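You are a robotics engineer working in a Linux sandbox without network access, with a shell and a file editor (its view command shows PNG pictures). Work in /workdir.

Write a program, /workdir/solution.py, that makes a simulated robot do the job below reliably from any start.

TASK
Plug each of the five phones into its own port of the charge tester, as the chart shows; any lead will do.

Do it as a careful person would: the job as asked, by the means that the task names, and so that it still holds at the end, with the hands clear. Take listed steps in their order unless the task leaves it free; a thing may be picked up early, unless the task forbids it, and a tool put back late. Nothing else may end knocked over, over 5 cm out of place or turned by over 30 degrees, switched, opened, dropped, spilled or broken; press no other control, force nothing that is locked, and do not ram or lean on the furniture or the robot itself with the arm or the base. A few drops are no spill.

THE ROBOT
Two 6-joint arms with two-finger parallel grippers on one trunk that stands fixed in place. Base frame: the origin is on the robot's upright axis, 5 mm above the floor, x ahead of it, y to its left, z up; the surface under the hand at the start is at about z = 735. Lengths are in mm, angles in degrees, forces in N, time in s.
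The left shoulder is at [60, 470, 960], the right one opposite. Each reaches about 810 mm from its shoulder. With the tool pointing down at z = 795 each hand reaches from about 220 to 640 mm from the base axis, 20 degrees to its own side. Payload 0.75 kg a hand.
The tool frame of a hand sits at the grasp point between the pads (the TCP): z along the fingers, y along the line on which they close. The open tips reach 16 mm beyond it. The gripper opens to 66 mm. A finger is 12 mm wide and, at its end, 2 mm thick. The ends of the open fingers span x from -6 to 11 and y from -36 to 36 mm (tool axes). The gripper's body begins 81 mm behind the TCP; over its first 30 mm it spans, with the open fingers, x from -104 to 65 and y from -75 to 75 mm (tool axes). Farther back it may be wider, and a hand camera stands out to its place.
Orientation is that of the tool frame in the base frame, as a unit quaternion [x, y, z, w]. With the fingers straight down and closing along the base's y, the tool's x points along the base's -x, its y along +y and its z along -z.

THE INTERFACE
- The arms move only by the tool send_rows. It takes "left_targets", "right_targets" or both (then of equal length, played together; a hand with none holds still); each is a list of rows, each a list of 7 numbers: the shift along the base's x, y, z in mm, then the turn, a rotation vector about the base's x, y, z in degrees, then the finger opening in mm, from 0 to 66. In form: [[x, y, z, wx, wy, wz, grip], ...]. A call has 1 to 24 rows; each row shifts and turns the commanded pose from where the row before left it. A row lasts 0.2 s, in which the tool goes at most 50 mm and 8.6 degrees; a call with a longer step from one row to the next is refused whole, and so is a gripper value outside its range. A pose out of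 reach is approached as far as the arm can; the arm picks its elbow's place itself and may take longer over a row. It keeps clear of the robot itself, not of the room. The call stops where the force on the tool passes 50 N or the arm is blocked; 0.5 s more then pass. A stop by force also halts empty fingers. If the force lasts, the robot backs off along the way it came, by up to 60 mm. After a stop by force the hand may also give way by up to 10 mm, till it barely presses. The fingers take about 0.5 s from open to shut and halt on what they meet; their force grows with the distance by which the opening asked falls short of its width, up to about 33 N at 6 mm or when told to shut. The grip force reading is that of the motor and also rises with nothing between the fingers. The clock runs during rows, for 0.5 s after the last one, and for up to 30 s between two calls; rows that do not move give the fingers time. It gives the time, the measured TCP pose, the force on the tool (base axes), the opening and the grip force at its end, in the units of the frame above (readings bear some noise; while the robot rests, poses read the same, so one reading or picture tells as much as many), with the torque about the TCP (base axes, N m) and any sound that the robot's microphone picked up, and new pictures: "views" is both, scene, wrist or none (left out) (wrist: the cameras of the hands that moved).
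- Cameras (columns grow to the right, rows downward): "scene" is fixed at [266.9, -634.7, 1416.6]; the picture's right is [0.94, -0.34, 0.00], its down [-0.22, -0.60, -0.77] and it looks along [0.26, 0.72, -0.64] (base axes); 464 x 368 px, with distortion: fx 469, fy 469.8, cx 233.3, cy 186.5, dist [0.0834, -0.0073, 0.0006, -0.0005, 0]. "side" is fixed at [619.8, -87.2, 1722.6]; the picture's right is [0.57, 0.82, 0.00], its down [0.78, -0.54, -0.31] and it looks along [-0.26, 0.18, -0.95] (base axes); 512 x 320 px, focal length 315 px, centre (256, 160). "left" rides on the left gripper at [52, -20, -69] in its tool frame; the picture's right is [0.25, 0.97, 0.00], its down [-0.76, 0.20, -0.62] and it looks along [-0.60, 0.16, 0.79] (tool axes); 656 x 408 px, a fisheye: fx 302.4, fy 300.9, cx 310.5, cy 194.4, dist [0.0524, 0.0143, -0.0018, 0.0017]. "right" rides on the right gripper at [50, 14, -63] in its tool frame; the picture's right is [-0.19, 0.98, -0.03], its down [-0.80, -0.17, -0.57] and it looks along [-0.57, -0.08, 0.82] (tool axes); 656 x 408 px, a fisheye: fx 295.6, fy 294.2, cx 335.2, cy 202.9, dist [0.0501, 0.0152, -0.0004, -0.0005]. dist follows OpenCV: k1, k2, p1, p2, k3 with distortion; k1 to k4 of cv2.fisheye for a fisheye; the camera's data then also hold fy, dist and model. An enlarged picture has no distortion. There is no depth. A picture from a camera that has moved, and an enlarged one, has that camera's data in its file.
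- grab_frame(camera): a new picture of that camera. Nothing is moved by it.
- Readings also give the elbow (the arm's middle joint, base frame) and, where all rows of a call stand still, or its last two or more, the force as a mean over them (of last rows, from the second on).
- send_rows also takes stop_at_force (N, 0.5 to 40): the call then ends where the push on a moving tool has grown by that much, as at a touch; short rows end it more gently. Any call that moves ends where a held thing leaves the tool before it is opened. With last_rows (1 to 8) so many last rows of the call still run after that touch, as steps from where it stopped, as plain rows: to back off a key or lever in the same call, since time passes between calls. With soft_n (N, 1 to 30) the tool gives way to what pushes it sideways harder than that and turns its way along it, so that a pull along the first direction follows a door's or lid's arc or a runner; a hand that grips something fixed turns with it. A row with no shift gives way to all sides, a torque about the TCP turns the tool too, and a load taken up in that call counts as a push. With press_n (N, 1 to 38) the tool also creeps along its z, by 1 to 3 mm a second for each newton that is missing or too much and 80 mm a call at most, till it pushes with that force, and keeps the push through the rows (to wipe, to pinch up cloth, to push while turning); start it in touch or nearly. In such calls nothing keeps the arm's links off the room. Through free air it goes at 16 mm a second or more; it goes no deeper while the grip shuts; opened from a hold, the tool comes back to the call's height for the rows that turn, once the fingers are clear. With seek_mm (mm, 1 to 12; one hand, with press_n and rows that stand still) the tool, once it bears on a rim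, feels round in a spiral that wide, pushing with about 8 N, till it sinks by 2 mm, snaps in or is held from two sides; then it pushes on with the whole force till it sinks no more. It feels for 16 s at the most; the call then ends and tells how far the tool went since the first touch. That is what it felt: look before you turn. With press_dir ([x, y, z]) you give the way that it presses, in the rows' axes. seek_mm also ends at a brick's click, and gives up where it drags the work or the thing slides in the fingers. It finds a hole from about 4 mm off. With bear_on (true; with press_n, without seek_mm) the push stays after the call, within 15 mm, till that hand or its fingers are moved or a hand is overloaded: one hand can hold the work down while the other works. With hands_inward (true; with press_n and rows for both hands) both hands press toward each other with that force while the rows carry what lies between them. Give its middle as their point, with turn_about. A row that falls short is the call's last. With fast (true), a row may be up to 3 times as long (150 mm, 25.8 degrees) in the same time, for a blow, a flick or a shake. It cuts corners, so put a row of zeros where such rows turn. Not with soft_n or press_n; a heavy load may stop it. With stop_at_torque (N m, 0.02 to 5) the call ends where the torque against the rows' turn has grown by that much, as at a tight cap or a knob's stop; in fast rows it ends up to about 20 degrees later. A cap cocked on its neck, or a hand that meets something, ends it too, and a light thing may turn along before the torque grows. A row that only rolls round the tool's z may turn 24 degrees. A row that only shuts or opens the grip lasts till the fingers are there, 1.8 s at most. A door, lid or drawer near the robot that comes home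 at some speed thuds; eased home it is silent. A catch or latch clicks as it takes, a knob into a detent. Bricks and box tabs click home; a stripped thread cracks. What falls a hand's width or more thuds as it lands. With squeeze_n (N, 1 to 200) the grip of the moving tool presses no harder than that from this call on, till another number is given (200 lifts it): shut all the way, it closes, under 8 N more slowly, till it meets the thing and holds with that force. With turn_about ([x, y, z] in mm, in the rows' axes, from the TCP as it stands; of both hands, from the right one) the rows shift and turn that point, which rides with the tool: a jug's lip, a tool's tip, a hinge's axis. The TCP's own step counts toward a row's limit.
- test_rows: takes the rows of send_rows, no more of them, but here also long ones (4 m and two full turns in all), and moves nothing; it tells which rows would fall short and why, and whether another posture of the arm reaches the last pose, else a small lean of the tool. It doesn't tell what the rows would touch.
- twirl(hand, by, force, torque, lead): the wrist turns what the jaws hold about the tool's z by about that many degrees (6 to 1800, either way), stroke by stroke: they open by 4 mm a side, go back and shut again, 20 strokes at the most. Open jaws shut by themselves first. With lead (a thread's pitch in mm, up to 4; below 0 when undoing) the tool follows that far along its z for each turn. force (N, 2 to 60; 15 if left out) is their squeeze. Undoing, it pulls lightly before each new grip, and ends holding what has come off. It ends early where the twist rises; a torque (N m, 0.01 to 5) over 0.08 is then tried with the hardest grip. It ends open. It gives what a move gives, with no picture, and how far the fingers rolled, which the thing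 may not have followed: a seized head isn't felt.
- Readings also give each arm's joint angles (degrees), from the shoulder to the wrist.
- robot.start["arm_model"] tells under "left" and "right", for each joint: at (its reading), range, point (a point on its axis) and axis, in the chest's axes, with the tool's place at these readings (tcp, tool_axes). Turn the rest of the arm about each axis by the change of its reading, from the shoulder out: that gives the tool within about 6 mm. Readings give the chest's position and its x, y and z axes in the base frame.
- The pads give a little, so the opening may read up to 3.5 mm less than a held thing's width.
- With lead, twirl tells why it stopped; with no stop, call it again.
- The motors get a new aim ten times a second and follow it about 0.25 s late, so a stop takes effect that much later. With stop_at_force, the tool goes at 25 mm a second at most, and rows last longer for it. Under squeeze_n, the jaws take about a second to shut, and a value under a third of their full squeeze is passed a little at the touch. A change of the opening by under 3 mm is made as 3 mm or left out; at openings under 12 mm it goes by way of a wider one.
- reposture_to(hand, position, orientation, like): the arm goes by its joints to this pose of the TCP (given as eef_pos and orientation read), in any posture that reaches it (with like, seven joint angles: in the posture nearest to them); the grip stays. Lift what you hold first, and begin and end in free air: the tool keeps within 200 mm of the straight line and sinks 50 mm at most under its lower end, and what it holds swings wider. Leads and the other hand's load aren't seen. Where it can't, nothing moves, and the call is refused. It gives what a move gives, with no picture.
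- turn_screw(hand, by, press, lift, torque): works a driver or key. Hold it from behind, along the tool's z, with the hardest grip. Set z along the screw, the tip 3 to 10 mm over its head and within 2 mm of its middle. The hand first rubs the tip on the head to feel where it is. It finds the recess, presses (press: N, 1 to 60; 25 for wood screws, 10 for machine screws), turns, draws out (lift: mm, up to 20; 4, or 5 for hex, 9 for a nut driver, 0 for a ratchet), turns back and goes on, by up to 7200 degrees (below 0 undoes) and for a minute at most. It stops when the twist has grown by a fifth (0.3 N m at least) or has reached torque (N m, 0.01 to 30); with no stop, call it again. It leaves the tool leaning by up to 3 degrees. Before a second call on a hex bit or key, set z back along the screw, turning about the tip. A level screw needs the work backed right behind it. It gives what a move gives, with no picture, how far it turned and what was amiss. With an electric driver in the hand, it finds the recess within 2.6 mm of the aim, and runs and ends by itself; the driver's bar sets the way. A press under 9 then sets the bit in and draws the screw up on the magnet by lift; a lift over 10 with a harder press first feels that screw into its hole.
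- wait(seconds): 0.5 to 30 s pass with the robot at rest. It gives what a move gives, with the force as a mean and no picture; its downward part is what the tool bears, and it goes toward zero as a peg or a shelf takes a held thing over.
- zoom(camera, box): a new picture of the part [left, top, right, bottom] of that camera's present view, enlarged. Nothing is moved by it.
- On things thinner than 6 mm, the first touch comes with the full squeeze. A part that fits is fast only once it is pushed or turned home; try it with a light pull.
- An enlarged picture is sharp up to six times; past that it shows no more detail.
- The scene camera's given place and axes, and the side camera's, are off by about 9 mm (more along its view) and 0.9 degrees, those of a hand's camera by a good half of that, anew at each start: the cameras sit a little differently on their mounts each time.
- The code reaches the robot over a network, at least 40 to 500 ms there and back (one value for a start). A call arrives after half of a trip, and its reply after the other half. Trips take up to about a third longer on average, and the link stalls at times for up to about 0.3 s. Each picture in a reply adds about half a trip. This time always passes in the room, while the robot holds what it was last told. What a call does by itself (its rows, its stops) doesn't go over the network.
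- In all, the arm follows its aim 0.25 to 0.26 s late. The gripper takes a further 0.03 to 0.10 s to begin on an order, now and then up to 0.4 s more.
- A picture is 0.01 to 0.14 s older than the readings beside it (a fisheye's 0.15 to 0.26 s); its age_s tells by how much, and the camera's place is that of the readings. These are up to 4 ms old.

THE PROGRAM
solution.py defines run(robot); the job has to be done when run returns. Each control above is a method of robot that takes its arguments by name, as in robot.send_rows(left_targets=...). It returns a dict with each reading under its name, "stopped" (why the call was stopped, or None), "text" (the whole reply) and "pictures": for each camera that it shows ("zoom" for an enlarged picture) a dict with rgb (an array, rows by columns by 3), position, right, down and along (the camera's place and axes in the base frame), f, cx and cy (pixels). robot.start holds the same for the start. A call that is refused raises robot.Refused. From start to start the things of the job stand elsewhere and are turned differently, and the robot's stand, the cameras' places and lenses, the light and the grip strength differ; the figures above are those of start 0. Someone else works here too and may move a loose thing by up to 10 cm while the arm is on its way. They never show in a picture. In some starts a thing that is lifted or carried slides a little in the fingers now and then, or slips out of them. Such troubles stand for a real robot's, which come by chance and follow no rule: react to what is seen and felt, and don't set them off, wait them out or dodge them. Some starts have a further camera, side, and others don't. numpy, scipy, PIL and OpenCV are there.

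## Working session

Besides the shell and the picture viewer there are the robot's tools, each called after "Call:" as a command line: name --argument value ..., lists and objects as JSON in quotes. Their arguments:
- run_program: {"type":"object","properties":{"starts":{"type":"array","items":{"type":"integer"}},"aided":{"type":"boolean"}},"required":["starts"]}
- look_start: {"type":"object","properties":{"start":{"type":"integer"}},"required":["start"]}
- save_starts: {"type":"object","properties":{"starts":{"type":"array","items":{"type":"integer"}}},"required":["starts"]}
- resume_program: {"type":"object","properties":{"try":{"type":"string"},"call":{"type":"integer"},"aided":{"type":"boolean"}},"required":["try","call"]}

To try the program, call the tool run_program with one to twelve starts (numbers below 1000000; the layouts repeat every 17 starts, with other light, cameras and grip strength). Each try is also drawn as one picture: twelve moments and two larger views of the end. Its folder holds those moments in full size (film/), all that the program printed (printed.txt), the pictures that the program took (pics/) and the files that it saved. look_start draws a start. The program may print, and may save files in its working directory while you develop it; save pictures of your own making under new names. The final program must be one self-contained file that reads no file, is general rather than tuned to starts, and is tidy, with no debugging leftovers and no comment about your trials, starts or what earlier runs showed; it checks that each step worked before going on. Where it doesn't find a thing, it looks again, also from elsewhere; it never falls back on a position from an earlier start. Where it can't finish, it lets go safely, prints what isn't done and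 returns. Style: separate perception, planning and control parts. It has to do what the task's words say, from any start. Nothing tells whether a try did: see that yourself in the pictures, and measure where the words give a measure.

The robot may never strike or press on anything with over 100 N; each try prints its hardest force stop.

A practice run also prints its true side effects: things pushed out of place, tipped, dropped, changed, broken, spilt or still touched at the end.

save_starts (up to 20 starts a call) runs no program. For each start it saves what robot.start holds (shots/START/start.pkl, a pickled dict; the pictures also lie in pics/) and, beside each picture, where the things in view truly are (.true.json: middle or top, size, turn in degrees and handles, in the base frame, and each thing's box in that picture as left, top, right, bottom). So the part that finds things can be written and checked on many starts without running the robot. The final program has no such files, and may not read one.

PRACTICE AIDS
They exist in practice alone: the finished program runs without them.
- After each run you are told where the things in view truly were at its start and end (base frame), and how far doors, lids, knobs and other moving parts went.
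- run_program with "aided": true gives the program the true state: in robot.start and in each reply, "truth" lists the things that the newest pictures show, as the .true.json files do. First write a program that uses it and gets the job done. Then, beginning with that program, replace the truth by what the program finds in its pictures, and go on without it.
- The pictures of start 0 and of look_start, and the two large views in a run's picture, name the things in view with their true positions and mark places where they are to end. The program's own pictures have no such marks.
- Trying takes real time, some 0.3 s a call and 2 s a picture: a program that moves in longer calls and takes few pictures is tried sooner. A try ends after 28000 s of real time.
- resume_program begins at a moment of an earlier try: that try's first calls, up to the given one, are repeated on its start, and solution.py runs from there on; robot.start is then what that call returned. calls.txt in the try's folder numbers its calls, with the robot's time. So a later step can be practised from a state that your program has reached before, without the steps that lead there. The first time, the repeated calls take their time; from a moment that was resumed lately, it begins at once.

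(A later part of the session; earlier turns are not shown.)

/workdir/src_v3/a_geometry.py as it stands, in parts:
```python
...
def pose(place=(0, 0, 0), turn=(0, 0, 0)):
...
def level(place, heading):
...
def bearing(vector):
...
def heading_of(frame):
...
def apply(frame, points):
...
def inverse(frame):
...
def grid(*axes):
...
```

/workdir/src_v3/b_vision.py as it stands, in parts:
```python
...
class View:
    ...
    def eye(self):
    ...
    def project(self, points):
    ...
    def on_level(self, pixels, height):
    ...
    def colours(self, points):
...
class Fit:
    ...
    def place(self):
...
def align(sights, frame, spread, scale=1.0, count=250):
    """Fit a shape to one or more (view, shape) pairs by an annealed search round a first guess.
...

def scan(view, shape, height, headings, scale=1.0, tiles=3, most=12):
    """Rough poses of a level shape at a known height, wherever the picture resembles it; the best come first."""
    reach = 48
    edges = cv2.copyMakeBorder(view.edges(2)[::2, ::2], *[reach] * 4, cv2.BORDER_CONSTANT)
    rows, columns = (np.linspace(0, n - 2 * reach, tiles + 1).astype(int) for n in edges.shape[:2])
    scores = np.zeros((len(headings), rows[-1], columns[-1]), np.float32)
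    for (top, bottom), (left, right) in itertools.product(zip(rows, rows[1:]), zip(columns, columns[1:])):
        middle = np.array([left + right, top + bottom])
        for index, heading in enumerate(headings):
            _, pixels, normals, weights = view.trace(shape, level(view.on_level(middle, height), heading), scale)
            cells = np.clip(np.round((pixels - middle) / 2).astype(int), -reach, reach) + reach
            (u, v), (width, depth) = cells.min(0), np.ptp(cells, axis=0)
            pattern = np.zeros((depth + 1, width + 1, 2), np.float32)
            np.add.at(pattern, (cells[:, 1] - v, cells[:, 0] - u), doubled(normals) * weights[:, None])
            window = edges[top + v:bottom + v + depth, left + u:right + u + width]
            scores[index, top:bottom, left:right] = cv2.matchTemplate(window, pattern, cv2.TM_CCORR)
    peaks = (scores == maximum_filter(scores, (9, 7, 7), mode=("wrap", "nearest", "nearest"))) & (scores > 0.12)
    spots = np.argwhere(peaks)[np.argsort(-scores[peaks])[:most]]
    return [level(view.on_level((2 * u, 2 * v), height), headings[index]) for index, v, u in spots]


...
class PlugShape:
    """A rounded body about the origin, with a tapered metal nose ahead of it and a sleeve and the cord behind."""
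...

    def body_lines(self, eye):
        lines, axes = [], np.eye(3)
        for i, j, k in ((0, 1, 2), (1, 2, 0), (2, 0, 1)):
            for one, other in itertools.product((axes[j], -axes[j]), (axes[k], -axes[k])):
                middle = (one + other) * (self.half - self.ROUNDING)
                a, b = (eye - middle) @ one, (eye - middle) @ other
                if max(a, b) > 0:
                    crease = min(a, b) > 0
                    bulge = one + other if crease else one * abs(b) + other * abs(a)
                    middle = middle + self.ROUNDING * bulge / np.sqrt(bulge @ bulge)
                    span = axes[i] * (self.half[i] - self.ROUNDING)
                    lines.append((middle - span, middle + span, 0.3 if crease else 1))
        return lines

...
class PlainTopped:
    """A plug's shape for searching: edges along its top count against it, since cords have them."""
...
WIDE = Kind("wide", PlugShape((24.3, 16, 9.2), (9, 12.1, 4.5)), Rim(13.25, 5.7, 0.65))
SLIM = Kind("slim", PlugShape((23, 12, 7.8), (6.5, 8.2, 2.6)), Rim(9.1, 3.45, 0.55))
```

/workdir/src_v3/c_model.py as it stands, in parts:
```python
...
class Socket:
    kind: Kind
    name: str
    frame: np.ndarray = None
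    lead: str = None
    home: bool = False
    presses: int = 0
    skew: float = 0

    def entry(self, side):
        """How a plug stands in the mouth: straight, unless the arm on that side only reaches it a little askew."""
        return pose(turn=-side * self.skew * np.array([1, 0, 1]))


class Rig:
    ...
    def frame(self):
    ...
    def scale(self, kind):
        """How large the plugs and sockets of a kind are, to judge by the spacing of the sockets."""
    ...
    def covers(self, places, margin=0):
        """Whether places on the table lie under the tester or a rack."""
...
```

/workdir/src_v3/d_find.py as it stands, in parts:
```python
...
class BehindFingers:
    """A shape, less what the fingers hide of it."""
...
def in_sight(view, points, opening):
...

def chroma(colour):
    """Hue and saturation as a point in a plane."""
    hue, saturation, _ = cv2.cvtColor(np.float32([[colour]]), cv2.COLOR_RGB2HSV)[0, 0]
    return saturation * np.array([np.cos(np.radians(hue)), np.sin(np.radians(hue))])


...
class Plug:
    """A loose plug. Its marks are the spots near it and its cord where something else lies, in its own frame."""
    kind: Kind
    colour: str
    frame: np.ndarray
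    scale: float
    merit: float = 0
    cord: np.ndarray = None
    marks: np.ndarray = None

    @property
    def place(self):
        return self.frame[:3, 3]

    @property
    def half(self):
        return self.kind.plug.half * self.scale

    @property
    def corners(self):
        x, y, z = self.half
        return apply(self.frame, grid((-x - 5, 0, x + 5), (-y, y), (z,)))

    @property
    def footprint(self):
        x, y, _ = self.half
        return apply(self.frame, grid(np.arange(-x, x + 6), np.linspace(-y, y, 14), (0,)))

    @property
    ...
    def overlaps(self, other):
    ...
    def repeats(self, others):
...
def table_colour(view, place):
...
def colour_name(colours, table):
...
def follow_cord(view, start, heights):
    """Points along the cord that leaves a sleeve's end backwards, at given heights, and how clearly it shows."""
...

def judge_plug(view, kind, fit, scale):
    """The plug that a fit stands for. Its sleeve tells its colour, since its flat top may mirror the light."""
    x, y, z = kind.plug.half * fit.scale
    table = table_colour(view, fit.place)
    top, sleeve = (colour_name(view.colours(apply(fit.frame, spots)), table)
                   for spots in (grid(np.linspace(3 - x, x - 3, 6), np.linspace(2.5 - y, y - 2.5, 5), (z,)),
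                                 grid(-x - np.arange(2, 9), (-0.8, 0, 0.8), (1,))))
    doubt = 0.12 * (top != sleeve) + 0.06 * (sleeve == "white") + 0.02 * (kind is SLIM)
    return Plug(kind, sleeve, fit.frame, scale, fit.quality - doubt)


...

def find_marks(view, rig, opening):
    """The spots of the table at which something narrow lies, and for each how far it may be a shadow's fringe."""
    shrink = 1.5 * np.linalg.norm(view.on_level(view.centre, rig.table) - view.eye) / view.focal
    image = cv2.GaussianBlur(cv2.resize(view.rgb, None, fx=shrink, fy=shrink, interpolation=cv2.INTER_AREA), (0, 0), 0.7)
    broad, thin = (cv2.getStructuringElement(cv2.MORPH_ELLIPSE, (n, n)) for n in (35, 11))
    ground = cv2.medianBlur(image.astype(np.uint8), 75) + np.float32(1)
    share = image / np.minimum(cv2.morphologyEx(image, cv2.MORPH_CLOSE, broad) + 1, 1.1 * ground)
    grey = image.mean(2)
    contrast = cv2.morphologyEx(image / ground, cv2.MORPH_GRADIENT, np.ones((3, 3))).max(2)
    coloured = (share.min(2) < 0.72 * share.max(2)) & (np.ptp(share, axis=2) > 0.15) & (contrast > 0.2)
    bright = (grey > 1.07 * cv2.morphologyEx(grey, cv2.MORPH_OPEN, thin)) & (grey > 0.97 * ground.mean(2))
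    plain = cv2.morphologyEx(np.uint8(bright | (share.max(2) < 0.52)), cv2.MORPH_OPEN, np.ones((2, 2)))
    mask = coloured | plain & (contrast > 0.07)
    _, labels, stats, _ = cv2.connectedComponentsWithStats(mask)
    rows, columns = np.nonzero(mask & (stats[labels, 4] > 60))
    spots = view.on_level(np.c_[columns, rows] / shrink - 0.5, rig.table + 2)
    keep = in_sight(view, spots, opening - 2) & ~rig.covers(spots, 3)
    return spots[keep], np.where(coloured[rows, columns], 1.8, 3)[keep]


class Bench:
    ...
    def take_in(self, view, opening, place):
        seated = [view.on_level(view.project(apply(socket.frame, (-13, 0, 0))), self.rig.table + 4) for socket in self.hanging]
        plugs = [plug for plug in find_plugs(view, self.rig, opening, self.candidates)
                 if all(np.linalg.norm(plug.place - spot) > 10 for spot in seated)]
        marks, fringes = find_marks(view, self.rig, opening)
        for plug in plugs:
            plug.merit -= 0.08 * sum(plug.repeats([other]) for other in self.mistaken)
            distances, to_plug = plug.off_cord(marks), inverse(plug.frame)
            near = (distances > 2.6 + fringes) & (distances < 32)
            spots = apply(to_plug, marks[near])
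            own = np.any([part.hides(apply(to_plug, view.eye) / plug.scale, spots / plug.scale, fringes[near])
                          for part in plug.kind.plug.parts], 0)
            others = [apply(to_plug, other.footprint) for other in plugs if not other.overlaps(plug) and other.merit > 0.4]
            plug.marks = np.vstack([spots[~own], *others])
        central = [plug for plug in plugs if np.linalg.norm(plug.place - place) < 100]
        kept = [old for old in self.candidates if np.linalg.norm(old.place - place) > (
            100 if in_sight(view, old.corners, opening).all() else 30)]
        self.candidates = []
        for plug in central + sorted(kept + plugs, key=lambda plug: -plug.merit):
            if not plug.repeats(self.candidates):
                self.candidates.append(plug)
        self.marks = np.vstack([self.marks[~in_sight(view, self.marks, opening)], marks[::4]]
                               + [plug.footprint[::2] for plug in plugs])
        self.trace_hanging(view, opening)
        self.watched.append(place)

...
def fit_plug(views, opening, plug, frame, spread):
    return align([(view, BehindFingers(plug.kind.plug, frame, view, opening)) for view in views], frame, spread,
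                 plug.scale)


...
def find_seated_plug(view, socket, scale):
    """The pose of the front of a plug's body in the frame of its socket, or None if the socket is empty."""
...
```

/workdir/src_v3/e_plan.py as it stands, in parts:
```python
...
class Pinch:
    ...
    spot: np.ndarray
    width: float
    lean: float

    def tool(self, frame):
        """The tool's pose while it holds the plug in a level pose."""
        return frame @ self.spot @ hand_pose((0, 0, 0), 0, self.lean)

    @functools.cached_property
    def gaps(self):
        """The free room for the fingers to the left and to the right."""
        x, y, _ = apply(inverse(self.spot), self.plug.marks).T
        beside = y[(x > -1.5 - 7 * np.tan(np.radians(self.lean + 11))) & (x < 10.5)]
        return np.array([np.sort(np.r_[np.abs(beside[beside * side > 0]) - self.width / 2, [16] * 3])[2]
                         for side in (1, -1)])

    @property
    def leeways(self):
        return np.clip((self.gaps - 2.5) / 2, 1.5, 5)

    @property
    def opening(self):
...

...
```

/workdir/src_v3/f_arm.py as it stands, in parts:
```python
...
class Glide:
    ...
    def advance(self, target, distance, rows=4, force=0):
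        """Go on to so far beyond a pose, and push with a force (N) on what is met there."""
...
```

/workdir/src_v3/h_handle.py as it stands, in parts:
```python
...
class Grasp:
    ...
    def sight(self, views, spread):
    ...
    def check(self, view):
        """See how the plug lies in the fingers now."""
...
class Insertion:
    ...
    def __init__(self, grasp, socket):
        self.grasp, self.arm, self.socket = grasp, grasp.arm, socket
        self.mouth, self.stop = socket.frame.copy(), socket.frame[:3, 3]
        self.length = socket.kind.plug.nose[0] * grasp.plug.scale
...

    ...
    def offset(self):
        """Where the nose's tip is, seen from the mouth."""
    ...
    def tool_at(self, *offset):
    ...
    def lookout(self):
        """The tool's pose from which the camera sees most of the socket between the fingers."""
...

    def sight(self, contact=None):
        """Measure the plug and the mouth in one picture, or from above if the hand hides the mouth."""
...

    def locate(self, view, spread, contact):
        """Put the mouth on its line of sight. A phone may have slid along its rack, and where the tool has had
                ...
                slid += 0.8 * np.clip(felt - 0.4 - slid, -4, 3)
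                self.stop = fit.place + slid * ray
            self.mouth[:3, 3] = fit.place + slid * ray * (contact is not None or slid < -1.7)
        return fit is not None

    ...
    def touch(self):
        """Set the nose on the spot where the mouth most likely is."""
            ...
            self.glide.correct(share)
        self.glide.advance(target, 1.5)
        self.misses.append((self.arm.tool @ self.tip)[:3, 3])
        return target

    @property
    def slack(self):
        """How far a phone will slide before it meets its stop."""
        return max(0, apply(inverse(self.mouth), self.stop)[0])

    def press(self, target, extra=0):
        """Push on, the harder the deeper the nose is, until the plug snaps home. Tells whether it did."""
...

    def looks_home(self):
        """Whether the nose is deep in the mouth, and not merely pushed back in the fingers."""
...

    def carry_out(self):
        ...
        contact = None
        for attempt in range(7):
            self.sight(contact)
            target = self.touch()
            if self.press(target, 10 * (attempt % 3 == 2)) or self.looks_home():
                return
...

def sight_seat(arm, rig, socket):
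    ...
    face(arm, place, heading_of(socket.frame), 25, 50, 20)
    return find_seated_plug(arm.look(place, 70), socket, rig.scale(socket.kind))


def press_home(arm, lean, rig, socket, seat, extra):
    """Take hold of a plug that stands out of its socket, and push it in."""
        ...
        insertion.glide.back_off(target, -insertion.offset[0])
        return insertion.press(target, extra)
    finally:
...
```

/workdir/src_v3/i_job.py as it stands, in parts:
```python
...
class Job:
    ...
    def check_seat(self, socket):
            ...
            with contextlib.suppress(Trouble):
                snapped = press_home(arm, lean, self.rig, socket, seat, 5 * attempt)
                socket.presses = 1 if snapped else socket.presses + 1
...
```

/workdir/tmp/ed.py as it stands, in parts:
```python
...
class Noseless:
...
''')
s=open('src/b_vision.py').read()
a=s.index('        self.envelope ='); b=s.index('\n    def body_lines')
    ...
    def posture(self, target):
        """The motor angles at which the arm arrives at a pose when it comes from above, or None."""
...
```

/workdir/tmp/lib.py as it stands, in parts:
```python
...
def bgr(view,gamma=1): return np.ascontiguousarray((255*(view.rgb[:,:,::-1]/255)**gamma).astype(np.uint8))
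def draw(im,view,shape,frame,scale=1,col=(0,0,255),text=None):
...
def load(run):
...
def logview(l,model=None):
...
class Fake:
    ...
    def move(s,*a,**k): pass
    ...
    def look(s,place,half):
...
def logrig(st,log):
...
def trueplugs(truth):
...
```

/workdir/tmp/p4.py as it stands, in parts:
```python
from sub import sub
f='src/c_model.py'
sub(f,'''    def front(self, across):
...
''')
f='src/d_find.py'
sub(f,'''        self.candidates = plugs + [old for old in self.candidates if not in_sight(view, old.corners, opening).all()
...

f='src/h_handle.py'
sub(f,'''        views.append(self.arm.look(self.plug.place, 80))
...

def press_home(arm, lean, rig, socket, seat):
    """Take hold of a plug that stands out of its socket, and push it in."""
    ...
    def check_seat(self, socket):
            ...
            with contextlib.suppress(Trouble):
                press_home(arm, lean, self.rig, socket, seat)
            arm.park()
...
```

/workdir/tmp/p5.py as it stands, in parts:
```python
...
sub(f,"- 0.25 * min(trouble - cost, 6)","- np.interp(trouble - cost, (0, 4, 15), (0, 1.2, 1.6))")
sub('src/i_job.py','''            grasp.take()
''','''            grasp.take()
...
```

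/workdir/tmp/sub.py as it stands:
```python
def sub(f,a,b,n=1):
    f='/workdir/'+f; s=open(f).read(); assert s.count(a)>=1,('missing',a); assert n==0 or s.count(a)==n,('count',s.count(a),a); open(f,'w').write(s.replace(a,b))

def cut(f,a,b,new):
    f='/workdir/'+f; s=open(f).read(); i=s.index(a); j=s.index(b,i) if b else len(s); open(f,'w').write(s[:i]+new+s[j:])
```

```bash
cd /workdir && cat > tmp/p1.py <<'E'
from sub import *
H='src/h_handle.py'
sub(H,"self.mouth, self.stop = socket.frame.copy(), socket.frame[:3, 3]","self.mouth, self.stop = socket.frame @ pose((socket.slide, 0, 0)), 0")
cut(H,"    def sight(self, contact=None):","    def locate(",'''    def sight(self, contact, may_rise):
        """Measure the plug and the mouth in one picture, or from above if the hand hides the mouth."""
        self.arm.move(self.lookout(), step=10)
        view = self.arm.look(apply(self.arm.tool @ self.grasp.hold, (5, 0, 1)), 60)
        self.grasp.check(view)
        if not self.locate(view, 1.5, contact) and may_rise:
            self.arm.move(self.tool_at(-14, -16 * np.sign(self.arm.mount[1, 3]), 42), step=15)
            self.locate(self.arm.look(self.mouth[:3, 3], 60), 2.5, contact)
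            self.arm.move(self.tool_at(-15, 0, 0), step=10)

''')
sub(H,"self.stop = fit.place + slid * ray\n","self.stop = np.clip(apply(inverse(self.socket.frame), fit.place + slid * ray)[0], -3, 3)\n")
sub(H,'''        self.glide.advance(target, 1.5)
        self.misses.append((self.arm.tool @ self.tip)[:3, 3])
        return target
''','''        self.glide.advance(target, 1.5)
        self.misses.append((self.arm.tool @ self.tip)[:3, 3])
        for distance in np.arange(self.slack, 4, -6)[::-1]:
            self.glide.advance(target, distance)
        return target
''')
sub(H,"return max(0, apply(inverse(self.mouth), self.stop)[0])","return max(0, (inverse(self.mouth) @ self.socket.frame)[0, 3] + self.stop)")
cut(H,"    def press(self, target, extra=0):","    def looks_home",'''    def press(self, target):
        """Push on, the harder the deeper the nose is, until the plug snaps home. Tells whether it did."""
        snaps, effort, depth = self.arm.heard.count("snap"), 3, self.offset[0]
        with contextlib.suppress(Stopped):
            while self.arm.heard.count("snap") == snaps:
                way = self.slack + self.length - depth
                allowed = min(np.interp(way, (4.3, 6.8), (28, 11)), self.FORCE_LIMIT - self.arm.force)
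                if effort > allowed + 4 or way < -5 or np.abs(self.offset[1:]).max() > 3.3:
                    break
                self.glide.advance(target, depth + (2 if effort < 8 else 1), force=min(effort, allowed))
                gain, depth = self.offset[0] - depth, self.offset[0]
                effort += 5 * (gain < 1.2)
        self.glide.advance(target, self.offset[0])
        return self.arm.heard.count("snap") > snaps

''')
sub(H,'''            self.sight(contact)
            target = self.touch()
            if self.press(target, 10 * (attempt % 3 == 2)) or self.looks_home():''','''            self.sight(contact, may_rise=attempt in (0, 3))
            target = self.touch()
            if self.press(target) or self.looks_home():''')
sub(H,"for attempt in range(7):","for attempt in range(6):")
sub(H,"def press_home(arm, lean, rig, socket, seat, extra):","def press_home(arm, lean, rig, socket, seat):")
sub(H,"return insertion.press(target, extra)","return insertion.press(target)")
sub(H,'''    return find_seated_plug(arm.look(place, 70), socket, rig.scale(socket.kind))
''','''    view = arm.look(place, 70)
    seat = find_seated_plug(view, socket, rig.scale(socket.kind))
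    if seat is None and socket.kind is SLIM:
        socket.slide = find_slide(view, socket, rig.scale(SLIM))
    return seat
''')
sub('src/i_job.py',"press_home(arm, lean, self.rig, socket, seat, 5 * attempt)","press_home(arm, lean, self.rig, socket, seat)")
sub('src/c_model.py',"    skew: float = 0\n","    skew: float = 0\n    slide: float = 0\n")
sub('src/d_find.py','''def chroma(colour):''','''def find_slide(view, socket, scale):
    """How far a phone with an empty socket has slid along its rack."""
    slides = np.arange(-40, 6, 2.5)
    fits = [align([(view, socket.kind.rim)], socket.frame @ pose((slide, 0, 0)), [1, 1.2, 0, 0, 0, 1, 0], scale, count=60)
            for slide in slides]
    merits = [fit.quality + 0.06 * (abs(slide) < 3) for fit, slide in zip(fits, slides)]
    slide = apply(inverse(socket.frame), fits[np.argmax(merits)].place)[0]
    return slide if max(merits) > 0.45 and slide < -3 else 0


def chroma(colour):''')
E
cd tmp && python3 p1.py && cat > t47.py <<'E'
from lib import *
import re
ims=[]
for d in sorted(glob.glob('/workdir/runs/020_*')+glob.glob('/workdir/runs/019_*')):
    run=d.split('/')[-1]
    try: st,log=load(run)
    except Exception: continue
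    rig=logrig(st,log); V={l['index']:l for l in log if l['kind']=='view'}
    for l in log:
        if l['kind']=='fit' and l['what']=='seated' and l['k']=='slim' and np.allclose(l['frame'],l['home']):
            v=logview(V[l['view']]); s=Socket(SLIM,'p',l['socket']); sc=rig.scale(SLIM)
            slides=np.arange(-40,6,2.5)
            fits=[align([(v,s.kind.rim)],s.frame@pose((x,0,0)),[1,1.2,0,0,0,1,0],sc,count=60) for x in slides]
            q=np.array([f.quality for f in fits]); o=np.argsort(-q)[:4]
            print(run,l['view'],'%.1f'%find_slide(v,s,sc),[('%.1f'%apply(inverse(s.frame),fits[i].place)[0],'%.2f'%q[i]) for i in o])
            im=bgr(v); draw(im,v,s.kind.rim,fits[o[0]].frame,sc); draw(im,v,s.kind.rim,s.frame,sc,(0,255,0)); ims.append(cv2.resize(im,(400,400),interpolation=cv2.INTER_AREA))
ims+= [ims[0]*0]*(-len(ims)%4)
cv2.imwrite('m.png',np.vstack([np.hstack(ims[i:i+4]) for i in range(0,len(ims),4)][:3]))
E
python3 t47.py
```

```text
019_start72 60 0.0 [('0.3', '0.69'), ('0.3', '0.69'), ('0.3', '0.69'), ('0.4', '0.66')]
019_start74 105 0.0 [('0.3', '0.63'), ('0.2', '0.63'), ('0.3', '0.63'), ('0.4', '0.62')]
019_start78 67 0.0 [('-0.2', '0.56'), ('-0.2', '0.56'), ('-0.2', '0.56'), ('4.5', '0.22')]
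019_start80 51 0.0 [('0.6', '0.69'), ('0.6', '0.68'), ('0.6', '0.68'), ('0.7', '0.68')]
020_start100 121 0.0 [('0.3', '0.58'), ('0.4', '0.58'), ('0.2', '0.58'), ('0.4', '0.58')]
020_start100 123 0.0 [('-0.2', '0.67'), ('-0.2', '0.67'), ('-0.2', '0.67'), ('-19.7', '0.23')]
020_start92 60 -26.0 [('-26.0', '0.64'), ('-26.0', '0.64'), ('-26.0', '0.64'), ('-26.2', '0.59')]
020_start92 70 -22.4 [('-22.4', '0.66'), ('-22.4', '0.66'), ('-22.4', '0.66'), ('-14.6', '0.22')]
020_start92 79 -7.9 [('-7.9', '0.65'), ('-7.9', '0.65'), ('-7.9', '0.65'), ('-3.7', '0.23')]
020_start92 147 0.0 [('4.9', '0.12'), ('4.6', '0.11'), ('-0.2', '0.04'), ('-1.4', '0.04')]
020_start92 183 -36.5 [('-36.5', '0.69'), ('-36.5', '0.68'), ('-36.5', '0.68'), ('-36.5', '0.68')]
020_start94 206 -3.9 [('-4.0', '0.68'), ('-3.9', '0.68'), ('-4.0', '0.68'), ('-4.0', '0.68')]
020_start98 50 0.0 [('-0.3', '0.68'), ('-0.3', '0.68'), ('-0.3', '0.68'), ('4.2', '0.25')]
020_start98 91 0.0 [('1.0', '0.31'), ('1.0', '0.31'), ('-18.6', '0.25'), ('-21.9', '0.24')]
020_start98 251 0.0 [('1.9', '0.20'), ('1.9', '0.20'), ('-18.7', '0.18'), ('-18.7', '0.18')]
020_start99 122 0.0 [('1.9', '0.53'), ('1.8', '0.53'), ('1.9', '0.53'), ('1.2', '0.48')]
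020_start99 136 0.0 [('-21.2', '0.21'), ('-21.2', '0.21'), ('-21.3', '0.20'), ('-17.9', '0.20')]
```

```bash
cd /workdir && cat > tmp/p2.py <<'E'
from sub import *
H='src/h_handle.py';D='src/d_find.py';B='src/b_vision.py'
sub(H,'''    if seat is None and socket.kind is SLIM:
        socket.slide = find_slide(view, socket, rig.scale(SLIM))
''','''    socket.slide = find_slide(view, socket, rig.scale(SLIM)) if seat is None and socket.kind is SLIM else 0
''')
sub(B,'''def scan(view, shape, height, headings, scale=1.0, tiles=3, most=12):
    """Rough poses of a level shape at a known height, wherever the picture resembles it; the best come first."""
    reach = 48
''','''def scan(view, shape, height, headings, scale=1.0, tiles=3, most=12, pitch=0):
    """Rough poses of a shape at a known height and pitch, wherever the picture resembles it; the best come first."""
    reach, tilt = 48, pose(turn=(0, pitch, 0))
''')
sub(B,"level(view.on_level(middle, height), heading), scale)","level(view.on_level(middle, height), heading) @ tilt, scale)")
sub(B,"height), headings[index]) for index","height), headings[index]) @ tilt for index")
sub(B,'''    def body_lines(self, eye):''','''    @functools.cached_property
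    def on_edge(self):
        """The same plug, lying on its narrow side."""
        return PlugShape(2 * self.half[[0, 2, 1]], self.nose[[0, 2, 1]] * (1, 2, 2))

    def height(self, pitch):
        """How high the middle is above the table while the cord holds the back up by some angle."""
        sine, cosine = np.sin(np.radians(pitch)), np.cos(np.radians(pitch))
        return max(self.half[0] * sine + self.half[2] * cosine, self.reach * sine + self.nose[2] * cosine)

    def body_lines(self, eye):''')
sub(D,'''    marks: np.ndarray = None

''','''    marks: np.ndarray = None
    on_edge: bool = False
    hangs: bool = False

    @property
    def shape(self):
        return self.kind.plug.on_edge if self.on_edge else self.kind.plug

    @property
    def lies_flat(self):
        return not (self.on_edge or self.hangs)

''')
sub(D,"return self.kind.plug.half * self.scale","return self.shape.half * self.scale")
cut(D,"def judge_plug(","def find_marks",'''def judge_plug(view, model, fit):
    """The plug that a fit stands for. Its sleeve tells its colour, since its flat top may mirror the light."""
    x, y, z = model.half
    table = table_colour(view, fit.place)
    top, sleeve = (colour_name(view.colours(apply(fit.frame, spots)), table)
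                   for spots in (grid(np.linspace(3 - x, x - 3, 6), np.linspace(2.5 - y, y - 2.5, 5), (z,)),
                                 grid(-x - np.arange(2, 9), (-0.8, 0, 0.8), (1,))))
    doubt = 0.12 * (top != sleeve) + 0.06 * (sleeve == "white") + 0.02 * (model.kind is SLIM) + 0.07 * (not model.lies_flat)
    return replace(model, colour=sleeve, frame=fit.frame, merit=fit.quality - doubt)


def find_likenesses(view, rig, opening, known, kind, on_edge, pitch):
    """What looks like a plug of one kind in one posture. Known ones are looked for with care."""
    model = Plug(kind, "", np.eye(4), rig.scale(kind), on_edge=on_edge, hangs=pitch > 0)
    shape, height = PlainTopped(model.shape), rig.table + model.shape.height(pitch) * model.scale
    guesses = [(frame, 1.5) for frame in scan(view, shape, height, np.arange(-180, 180, 10), model.scale, 4,
                                              50 if model.lies_flat else 25, pitch)]
    guesses += [(level((*plug.place[:2], height), heading_of(plug.frame)) @ pose(turn=(0, pitch, 0)), 3)
                for plug in known if plug.kind is kind]
    for frame, spread in guesses:
        if not rig.covers(frame[:3, 3]) and in_sight(view, replace(model, frame=frame).corners, opening).all():
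            spreads = [spread, spread, 0, 10 * model.hangs, 6 * model.hangs, 6, 0.015]
            yield judge_plug(view, model, align([(view, shape)], frame, spreads, model.scale, count=100))


def find_plugs(view, rig, opening, known, missing):
    """The loose plugs in a view, each as both kinds if that is in doubt. Missing kinds are sought in odd postures too."""
    postures = [(WIDE, False, 0), (SLIM, False, 0)]
    postures += [odd for odd in itertools.product(missing, (False, True), (0, 28, 48)) if odd not in postures]
    seated, plugs = [(socket.lead, socket.kind) for socket in rig.sockets], []
    candidates = [plug for posture in postures for plug in find_likenesses(view, rig, opening, known, *posture)
                  if (plug.colour, plug.kind) not in seated]
    for plug in sorted(candidates, key=lambda plug: -plug.merit):
        least = max([0.26] + [other.merit - 0.1 for other in candidates if other.overlaps(plug)])
        if plug.merit > least and not plug.repeats(plugs):
            neck = view.on_level(view.project(apply(plug.frame, [(-plug.half[0] - 8, 0, 0), (0, 0, 0)])), rig.table + 4)
            plug.cord, merit = follow_cord(view, level(neck[0], bearing(neck[1] - neck[0])), [rig.table + 2.5] * 20)
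            plug.merit += 0.25 * min(merit - 0.8, 0.15)
            plugs += [plug] * int(plug.merit > 0.28)
    return plugs


''')
sub(D,"for part in plug.kind.plug.parts]","for part in plug.shape.parts]")
sub(D,"BehindFingers(plug.kind.plug, frame, view, opening)) for view in views], frame, spread,\n                 plug.scale)","BehindFingers(plug.shape, frame, view, opening)) for view in views], frame, spread, plug.scale)")
E
cd tmp && python3 p2.py && cat where.py | head -30 && cat > t48.py <<'E'
# odd-posture detection on the last top views of a run: RUN:colour:kind:N
from lib import *
ims=[]
for a in sys.argv[1:]:
    run,col,k,n=a.split(':'); st,log=load('020_start'+run); rig=logrig(st,log); K=dict(wide=WIDE,slim=SLIM)[k]
    last=[l for l in log if l['kind']=='step'][-1]
    cols=['white','black','blue','green','purple']
    for s,c in zip(rig.sockets,cols*2): s.lead=None if (c,s.kind)==(col,K) else c
    L=[]
    for l in log:
        if l['kind']=='view' and l['tag']=='look_down':
            T=[t for t in trueplugs(l['truth']) if t[:2]==(col,k)]
            if T and np.linalg.norm((T[0][2]-l['place'])[:2])<110: L.append((l,T[0]))
    for l,T in L[-int(n):]:
        v=logview(l); t0=time.time(); P=find_plugs(v,rig,66,[],[K])
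        print(run,l['index'],'%.1fs'%(time.time()-t0),'tilt',T[4]['tilt'],[(str(p),'%.2f'%p.merit,'E'*p.on_edge,int(-np.degrees(np.arcsin(p.frame[2,0]))),'d%.0f'%np.linalg.norm(p.place-T[2])) for p in P])
        im=bgr(v); c=v.project(T[2]).astype(int); r=70
        for p in P[:1]: draw(im,v,p.shape,p.frame,p.scale)
        im=cv2.copyMakeBorder(im,r*2,r*2,r*2,r*2,0)[max(c[1]+r,0):c[1]+3*r,max(c[0]+r,0):c[0]+3*r]
        ims.append(cv2.resize(im,(220,220),interpolation=cv2.INTER_CUBIC))
ims+= [ims[0]*0]*(-len(ims)%5)
cv2.imwrite('m.png',np.vstack([np.hstack(ims[i:i+5]) for i in range(0,len(ims),5)]))
E
grep -h RESULT ../runs/020_start{88,94,95,98,100}/printed.txt | cut -c1-220
```

```text
# usage: where.py run colour kind cols size half view... : crops round the true plug in top views
from lib import *
def crops(run,col,kind,sel,half=110,n=99):
    st,log=load(run); V=[l for l in log if l['kind']=='view']; ims=[]
    for l in V:
        if sel and l['index'] not in sel: continue
        if not sel and l['tag']!='look_down': continue
        P=[p for p in trueplugs(l['truth']) if p[0]==col and p[1]==kind]
        if not P: continue
        v=logview(l); u,w=v.project(P[0][2])
        if not(40<u<616 and 40<w<616): continue
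        im=bgr(v,.75)
        for f in log:
            if f['kind']=='fit' and f['view']==l['index']:
                K=WIDE if f['k']=='wide' else SLIM; draw(im,v,K.plug,f['frame'],f['scale'],text=f.get('text'))
        im=cv2.getRectSubPix(im,(2*half,2*half),(float(u),float(w)-half/3)); im=cv2.resize(im,(440,440),interpolation=cv2.INTER_CUBIC)
        cv2.putText(im,'%s v%d t%d'%(run[9:],l['index'],P[0][4]['tilt']),(5,25),0,.8,(0,0,255),2); ims.append(im)
    return ims[-n:]
if __name__=='__main__':
    ims=[]
    for a in sys.argv[3:]:
        p=a.split(':'); sel=[int(x) for x in p[3].split(',')] if len(p)>3 and p[3][0]!='-' else []
        ims+=crops(p[0],p[1],p[2],sel,n=-int(p[3]) if len(p)>3 and p[3][0]=='-' else 99)
    mont(ims,'/workdir/tmp/m.png',int(sys.argv[1]),int(sys.argv[2]))
RESULT empty ['the phone for port 4'] steps 11 sweeps 12 [('blue', 'blue'), ('white', 'white'), ('purple', 'purple'), ('black', None), ('green', 'green')]
RESULT empty ['the phone for port 2'] steps 29 sweeps 12 [('blue', 'blue'), ('white', None), ('purple', 'purple'), ('black', 'black'), ('green', 'green')]
RESULT empty ['the phone for port 1'] steps 15 sweeps 12 [('blue', None), ('white', 'white'), ('purple', 'purple'), ('black', 'black'), ('green', 'green')]
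RESULT empty ['the phone for port 4'] steps 41 sweeps 12 [('black', 'black'), ('white', 'white'), ('purple', 'purple'), ('blue', None), ('green', 'green')]
RESULT empty ['the phone for port 3'] steps 20 sweeps 12 [('blue', 'blue'), ('white', 'white'), ('purple', None), ('black', 'black'), ('green', 'green')]
```

```bash
cd /workdir/tmp && python3 t48.py 88:black:slim:5 94:white:slim:5 95:blue:slim:5 98:blue:slim:5 100:purple:slim:5 | cut -c1-200
```

```text
Traceback (most recent call last):
  File "/workdir/tmp/t48.py", line 15, in <module>
    v=logview(l); t0=time.time(); P=find_plugs(v,rig,66,[],[K])
                                    ~~~~~~~~~~^^^^^^^^^^^^^^^^^
  File "/workdir/tmp/sol.py", line 915, in find_plugs
    candidates = [plug for posture in postures for plug in find_likenesses(view, rig, opening, known, *posture)
                                                           ~~~~~~~~~~~~~~~^^^^^^^^^^^^^^^^^^^^^^^^^^^^^^^^^^^^^
  File "/workdir/tmp/sol.py", line 907, in find_likenesses
    yield judge_plug(view, model, align([(view, shape)], frame, spreads, model.scale, count=100))
                                  ~~~~~^^^^^^^^^^^^^^^^^^^^^^^^^^^^^^^^^^^^^^^^^^^^^^^^^^^^^^^^^
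  File "/workdir/tmp/sol.py", line 291, in align
    guesses = guesses + chance.normal(size=guesses.shape) @ np.linalg.cholesky(scatter).T
                                                            ~~~~~~~~~~~~~~~~~~^^^^^^^^^
numpy.linalg.LinAlgError: Matrix is not positive definite
```

View /workdir/tmp/m.png

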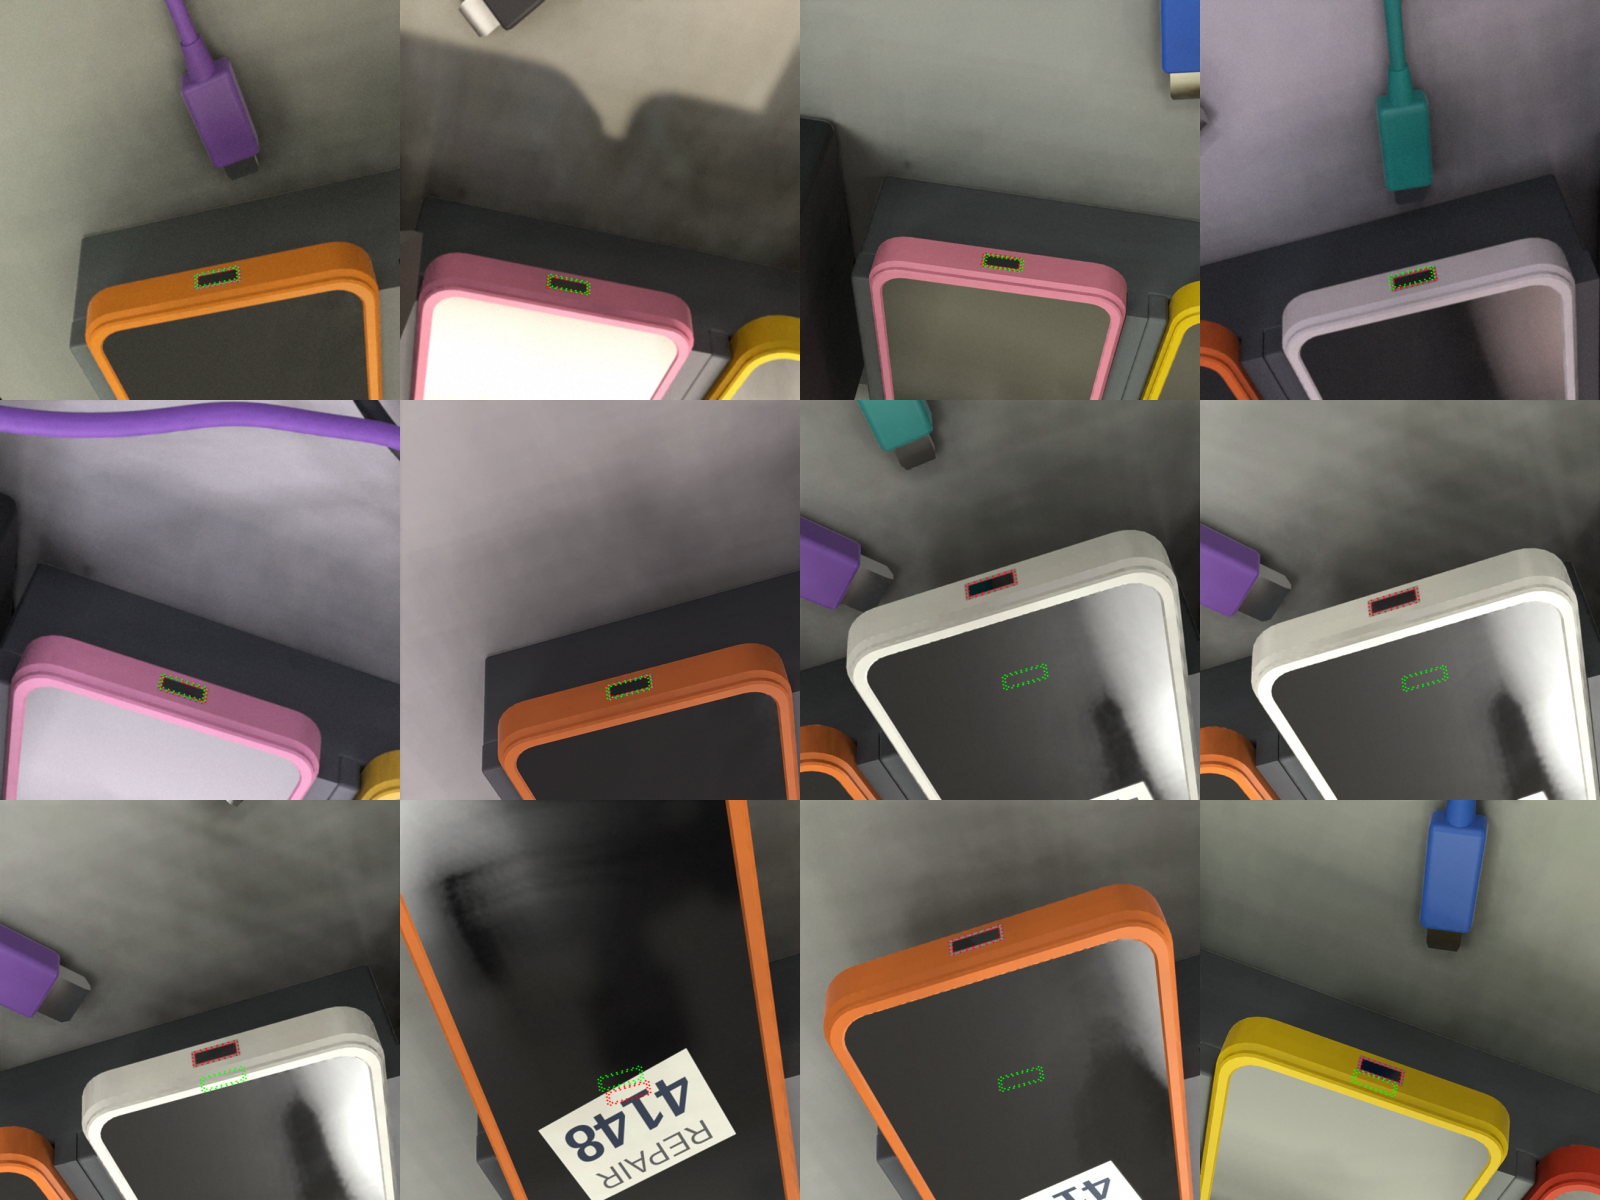

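```bash
cd /workdir/tmp && python3 -c "
from sub import *
sub('src/b_vision.py','(rates * weights) @ rates.T','(rates * weights.clip(0)) @ rates.T')" && python3 t48.py 88:black:slim:5 94:white:slim:5 95:blue:slim:5 98:blue:slim:5 100:purple:slim:5 | cut -c1-200
```

```text
88 141 8.3s tilt 86 [('black slim plug', '0.30', 'E', 0, 'd5')]
88 152 7.4s tilt 86 []
88 153 8.1s tilt 86 []
88 159 8.6s tilt 86 [('black slim plug', '0.33', 'E', 32, 'd13')]
88 160 8.2s tilt 86 []
94 228 9.1s tilt 88 [('white slim plug', '0.45', '', 39, 'd10'), ('white slim plug', '0.43', '', 0, 'd5'), ('white slim plug', '0.36', 'E', 19, 'd39'), ('white slim plug', '0.29', 'E', 54, 'd104')]
94 231 8.5s tilt 88 [('white slim plug', '0.44', '', 51, 'd12'), ('white slim plug', '0.44', '', 0, 'd5'), ('white slim plug', '0.33', 'E', 29, 'd52')]
94 232 8.7s tilt 86 []
94 236 8.6s tilt 86 []
94 237 9.4s tilt 86 [('white slim plug', '0.34', 'E', 43, 'd34'), ('white slim plug', '0.29', 'E', 58, 'd22')]
95 184 8.9s tilt 90 []
95 185 8.9s tilt 90 [('blue slim plug', '0.39', 'E', 41, 'd19')]
95 191 9.3s tilt 90 [('blue slim plug', '0.40', 'E', 29, 'd14'), ('blue slim plug', '0.34', 'E', 29, 'd133')]
95 192 8.4s tilt 90 [('blue slim plug', '0.39', 'E', 47, 'd21'), ('blue slim plug', '0.37', 'E', 0, 'd10')]
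95 193 8.7s tilt 90 [('blue slim plug', '0.45', 'E', 24, 'd17')]
98 256 9.0s tilt 47 []
98 257 8.9s tilt 47 [('blue slim plug', '0.43', '', 43, 'd2')]
98 269 8.5s tilt 47 [('blue slim plug', '0.36', '', 44, 'd2')]
98 280 8.7s tilt 47 []
98 281 9.0s tilt 47 [('blue slim plug', '0.39', '', 44, 'd2')]
100 194 9.1s tilt 35 [('purple slim plug', '0.43', '', 35, 'd10')]
100 195 9.2s tilt 35 []
100 200 8.6s tilt 35 [('purple slim plug', '0.40', '', 50, 'd7'), ('purple slim plug', '0.34', '', 0, 'd13')]
100 202 8.5s tilt 35 [('purple slim plug', '0.40', '', 28, 'd8')]
100 208 8.9s tilt 35 [('purple slim plug', '0.38', '', 39, 'd10')]
```

View /workdir/tmp/m.png

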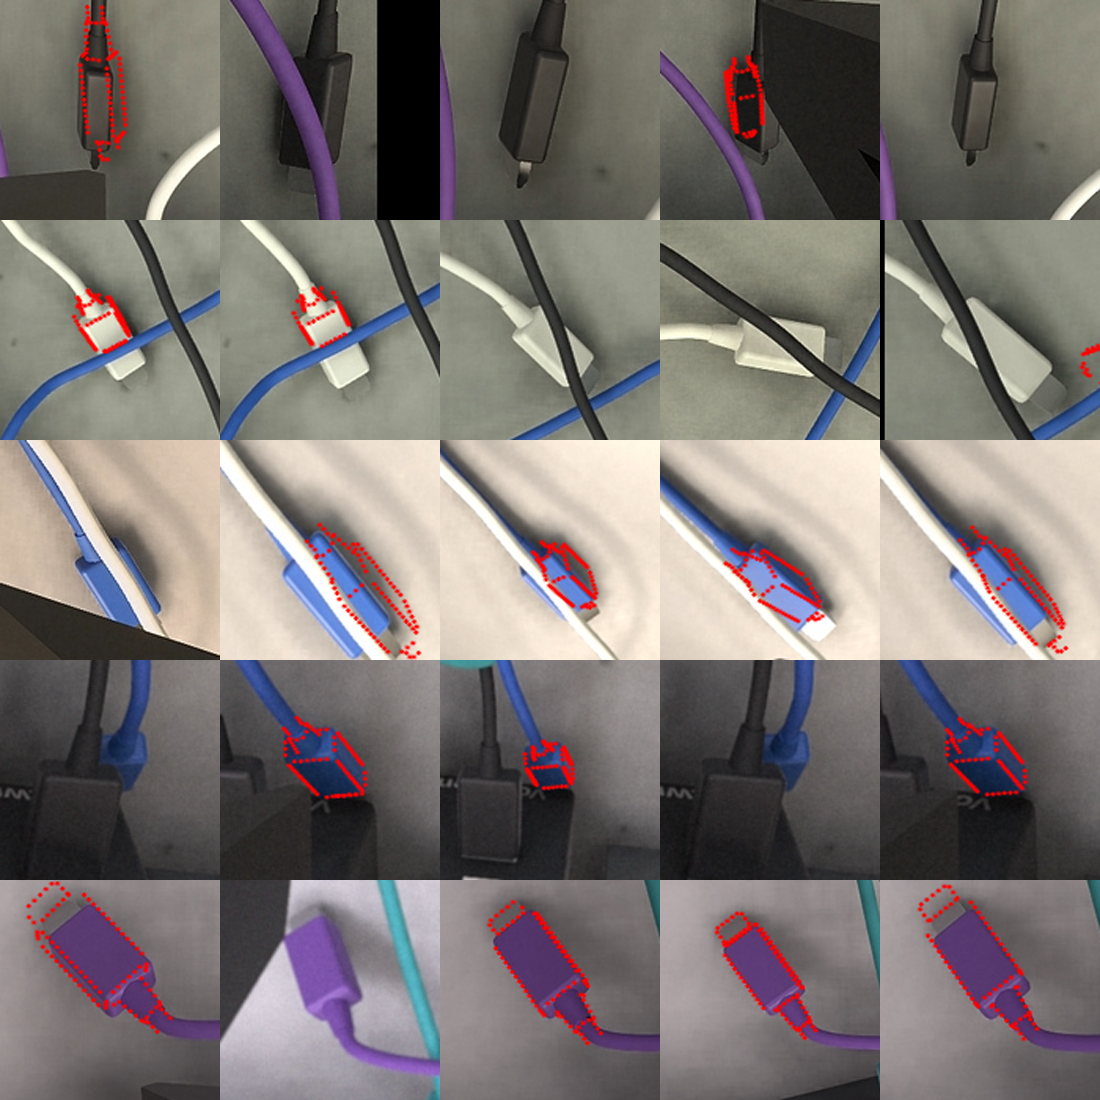

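```bash
cd /workdir/tmp && cat > t49.py <<'E'
from lib import *
ims=[]
st,log=load('020_start88'); rig=logrig(st,log); V={l['index']:l for l in log if l['kind']=='view'}
for i in (141,153,160):
    l=V[i]; v=logview(l); T=[t for t in trueplugs(l['truth']) if t[:2]==('black','slim')][0]
    print({k:x for k,x in T[4].items() if k!='boxes'}, rig.table)
    R=[]
    for roll in range(-90,91,30):
        F=level((*T[2][:2],rig.table+6),T[3])@pose(turn=(roll,0,0))
        f=align([(v,SLIM.plug)],F,[3,3,0,10,3,6,0.01],rig.scale(SLIM)); R.append(f)
    print(i,['%.2f'%f.quality for f in R]); f=max(R,key=lambda f:f.quality); print(Rotation.from_matrix(f.frame[:3,:3]).as_euler('xyz',degrees=True),f.place-T[2])
    F=level((*f.place[:2],rig.table+6),T[3]); sh=PlainTopped(SLIM.plug.on_edge); g=align([(v,sh)],F,[1.5,1.5,0,0,0,6,.015],rig.scale(SLIM)); print('edge',g.quality, [round(np.linalg.norm(x[:3,3]-f.place)) for x in scan(v,sh,rig.table+6,np.arange(-180,180,10),rig.scale(SLIM),4,25)])
    im=bgr(v); c=v.project(T[2]).astype(int); r=70
    for k in range(2):
        if k: draw(im,v,SLIM.plug,f.frame,f.scale)
        ims.append(cv2.resize(cv2.copyMakeBorder(im,r*2,r*2,r*2,r*2,0)[max(c[1]+r,0):c[1]+3*r,max(c[0]+r,0):c[0]+3*r],(220,220),interpolation=cv2.INTER_CUBIC))
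cv2.imwrite('m.png',np.hstack(ims))
E
python3 t49.py
```

```text
{'name': 'slim lead plug', 'centre': [448.0, 22.0, 742.0], 'size': [12.0, 7.0, 36.0], 'yaw': -101.0, 'tilt': 86, 'foot_top_z': [734.0, 750.0]} 734.7755745078002
141 ['0.33', '0.40', '0.44', '0.44', '0.41', '0.32', '0.34']
[-32.37   2.9   -1.6 ] [-1.22 -2.    0.04]
edge 0.2609788107763207 [2, 69, 66, 194, 69, 73, 62, 224, 164, 66, 183, 64, 181, 237, 161, 63, 179, 203, 73, 74, 122, 85, 171, 184, 167]
{'name': 'slim lead plug', 'centre': [448.0, 22.0, 742.0], 'size': [12.0, 7.0, 36.0], 'yaw': -101.0, 'tilt': 86, 'foot_top_z': [734.0, 750.0]} 734.7755745078002
153 ['0.32', '0.41', '0.42', '0.37', '0.38', '0.39', '0.32']
[-17.05  -0.43  -6.22] [-1.49 -4.87  1.7 ]
edge 0.30429493948980463 [45, 41, 83, 83, 93, 59, 62, 31, 69, 95, 91, 63, 87, 30, 69, 137, 58, 41, 73, 45, 87, 90, 40, 40, 54]
{'name': 'slim lead plug', 'centre': [448.0, 22.0, 742.0], 'size': [12.0, 7.0, 36.0], 'yaw': -101.0, 'tilt': 86, 'foot_top_z': [734.0, 750.0]} 734.7755745078002
160 ['0.38', '0.37', '0.35', '0.34', '0.36', '0.34', '0.37']
[-67.48   9.7   -2.95] [-0.07  0.01 -1.8 ]
edge 0.24742092677238378 [74, 75, 72, 75, 78, 78, 75, 72, 176, 59, 178, 61, 67, 74, 91, 3, 43, 84, 55, 36, 49, 83, 87, 176, 55]
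```

View /workdir/tmp/m.png

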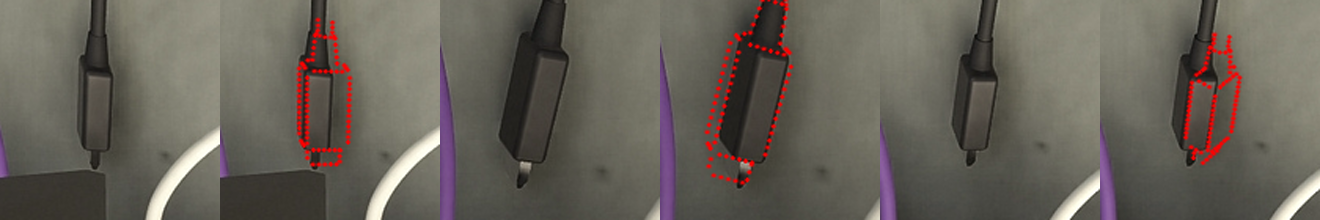

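```bash
cd /workdir/tmp && cat > t49.py <<'E'
from lib import *
ims=[]
st,log=load('020_start88'); rig=logrig(st,log); V={l['index']:l for l in log if l['kind']=='view'}
print(rig.scale(SLIM),rig.scale(WIDE),{(t[1],tuple(t[4]['size'])) for t in trueplugs(V[141]['truth'])})
for th,r in ((7.8,1.65),(7,1.65),(6.5,1.65),(7,1),(6.5,1)):
  PlugShape.ROUNDING=r; S=PlugShape((23,th,12),(6.5,2.6,8.2)); out=[]
  for i in (141,153,160):
    l=V[i]; v=logview(l); T=[t for t in trueplugs(l['truth']) if t[:2]==('black','slim')][0]
    R=[]
    for roll in (-15,0,15):
      for dy in (-3,0,3):
        F=level((*T[2][:2],rig.table+6),T[3])@pose((0,dy,0),(roll,0,0))
        R.append(align([(v,S)],F,[3,1,0,6,3,4,0.01],rig.scale(SLIM)))
    f=max(R,key=lambda f:f.quality); out.append('%.2f %s %s'%(f.quality,Rotation.from_matrix(f.frame[:3,:3]).as_euler('xyz',degrees=True).round(),(f.place-T[2]).round()))
    im=bgr(v,.7); c=v.project(T[2]).astype(int); r_=60
    if (th,r) in((7.8,1.65),(6.5,1)):
        draw(im,v,S,f.frame,f.scale)
        ims.append(cv2.resize(cv2.copyMakeBorder(im,r_*2,r_*2,r_*2,r_*2,0)[max(c[1]+r_,0):c[1]+3*r_,max(c[0]+r_,0):c[0]+3*r_],(260,260),interpolation=cv2.INTER_CUBIC))
  print(th,r,out)
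cv2.imwrite('m.png',np.hstack(ims))
E
python3 t49.py
```

```text
0.9640101181874648 1.0604795253086727 {('wide', (17.0, 10.0, 44.0)), ('slim', (12.0, 7.0, 36.0))}
7.8 1.65 ['0.55 [-16.   4.  -4.] [-1. -5. -1.]', '0.58 [-26.   2.  -3.] [-1. -4. -1.]', '0.54 [-26.   3.  -3.] [-1. -4. -1.]']
7 1.65 ['0.57 [-21.   4.  -5.] [-1. -5. -1.]', '0.54 [-29.   2.  -4.] [-1. -4. -1.]', '0.53 [-27.   3.  -4.] [-1. -4. -1.]']
6.5 1.65 ['0.58 [-25.   3.  -4.] [-1. -5. -1.]', '0.52 [-26.   2.  -5.] [-1. -4. -1.]', '0.53 [-27.   3.  -5.] [-1. -5. -1.]']
7 1 ['0.56 [-20.   4.  -5.] [-1. -5. -1.]', '0.57 [-26.   3.  -4.] [-1. -4. -1.]', '0.52 [-27.   4.  -4.] [-1. -4. -1.]']
6.5 1 ['0.56 [-24.   4.  -5.] [-1. -5. -1.]', '0.53 [-28.   3.  -4.] [-1. -4. -1.]', '0.51 [-26.   3.  -4.] [-1. -5. -1.]']
```

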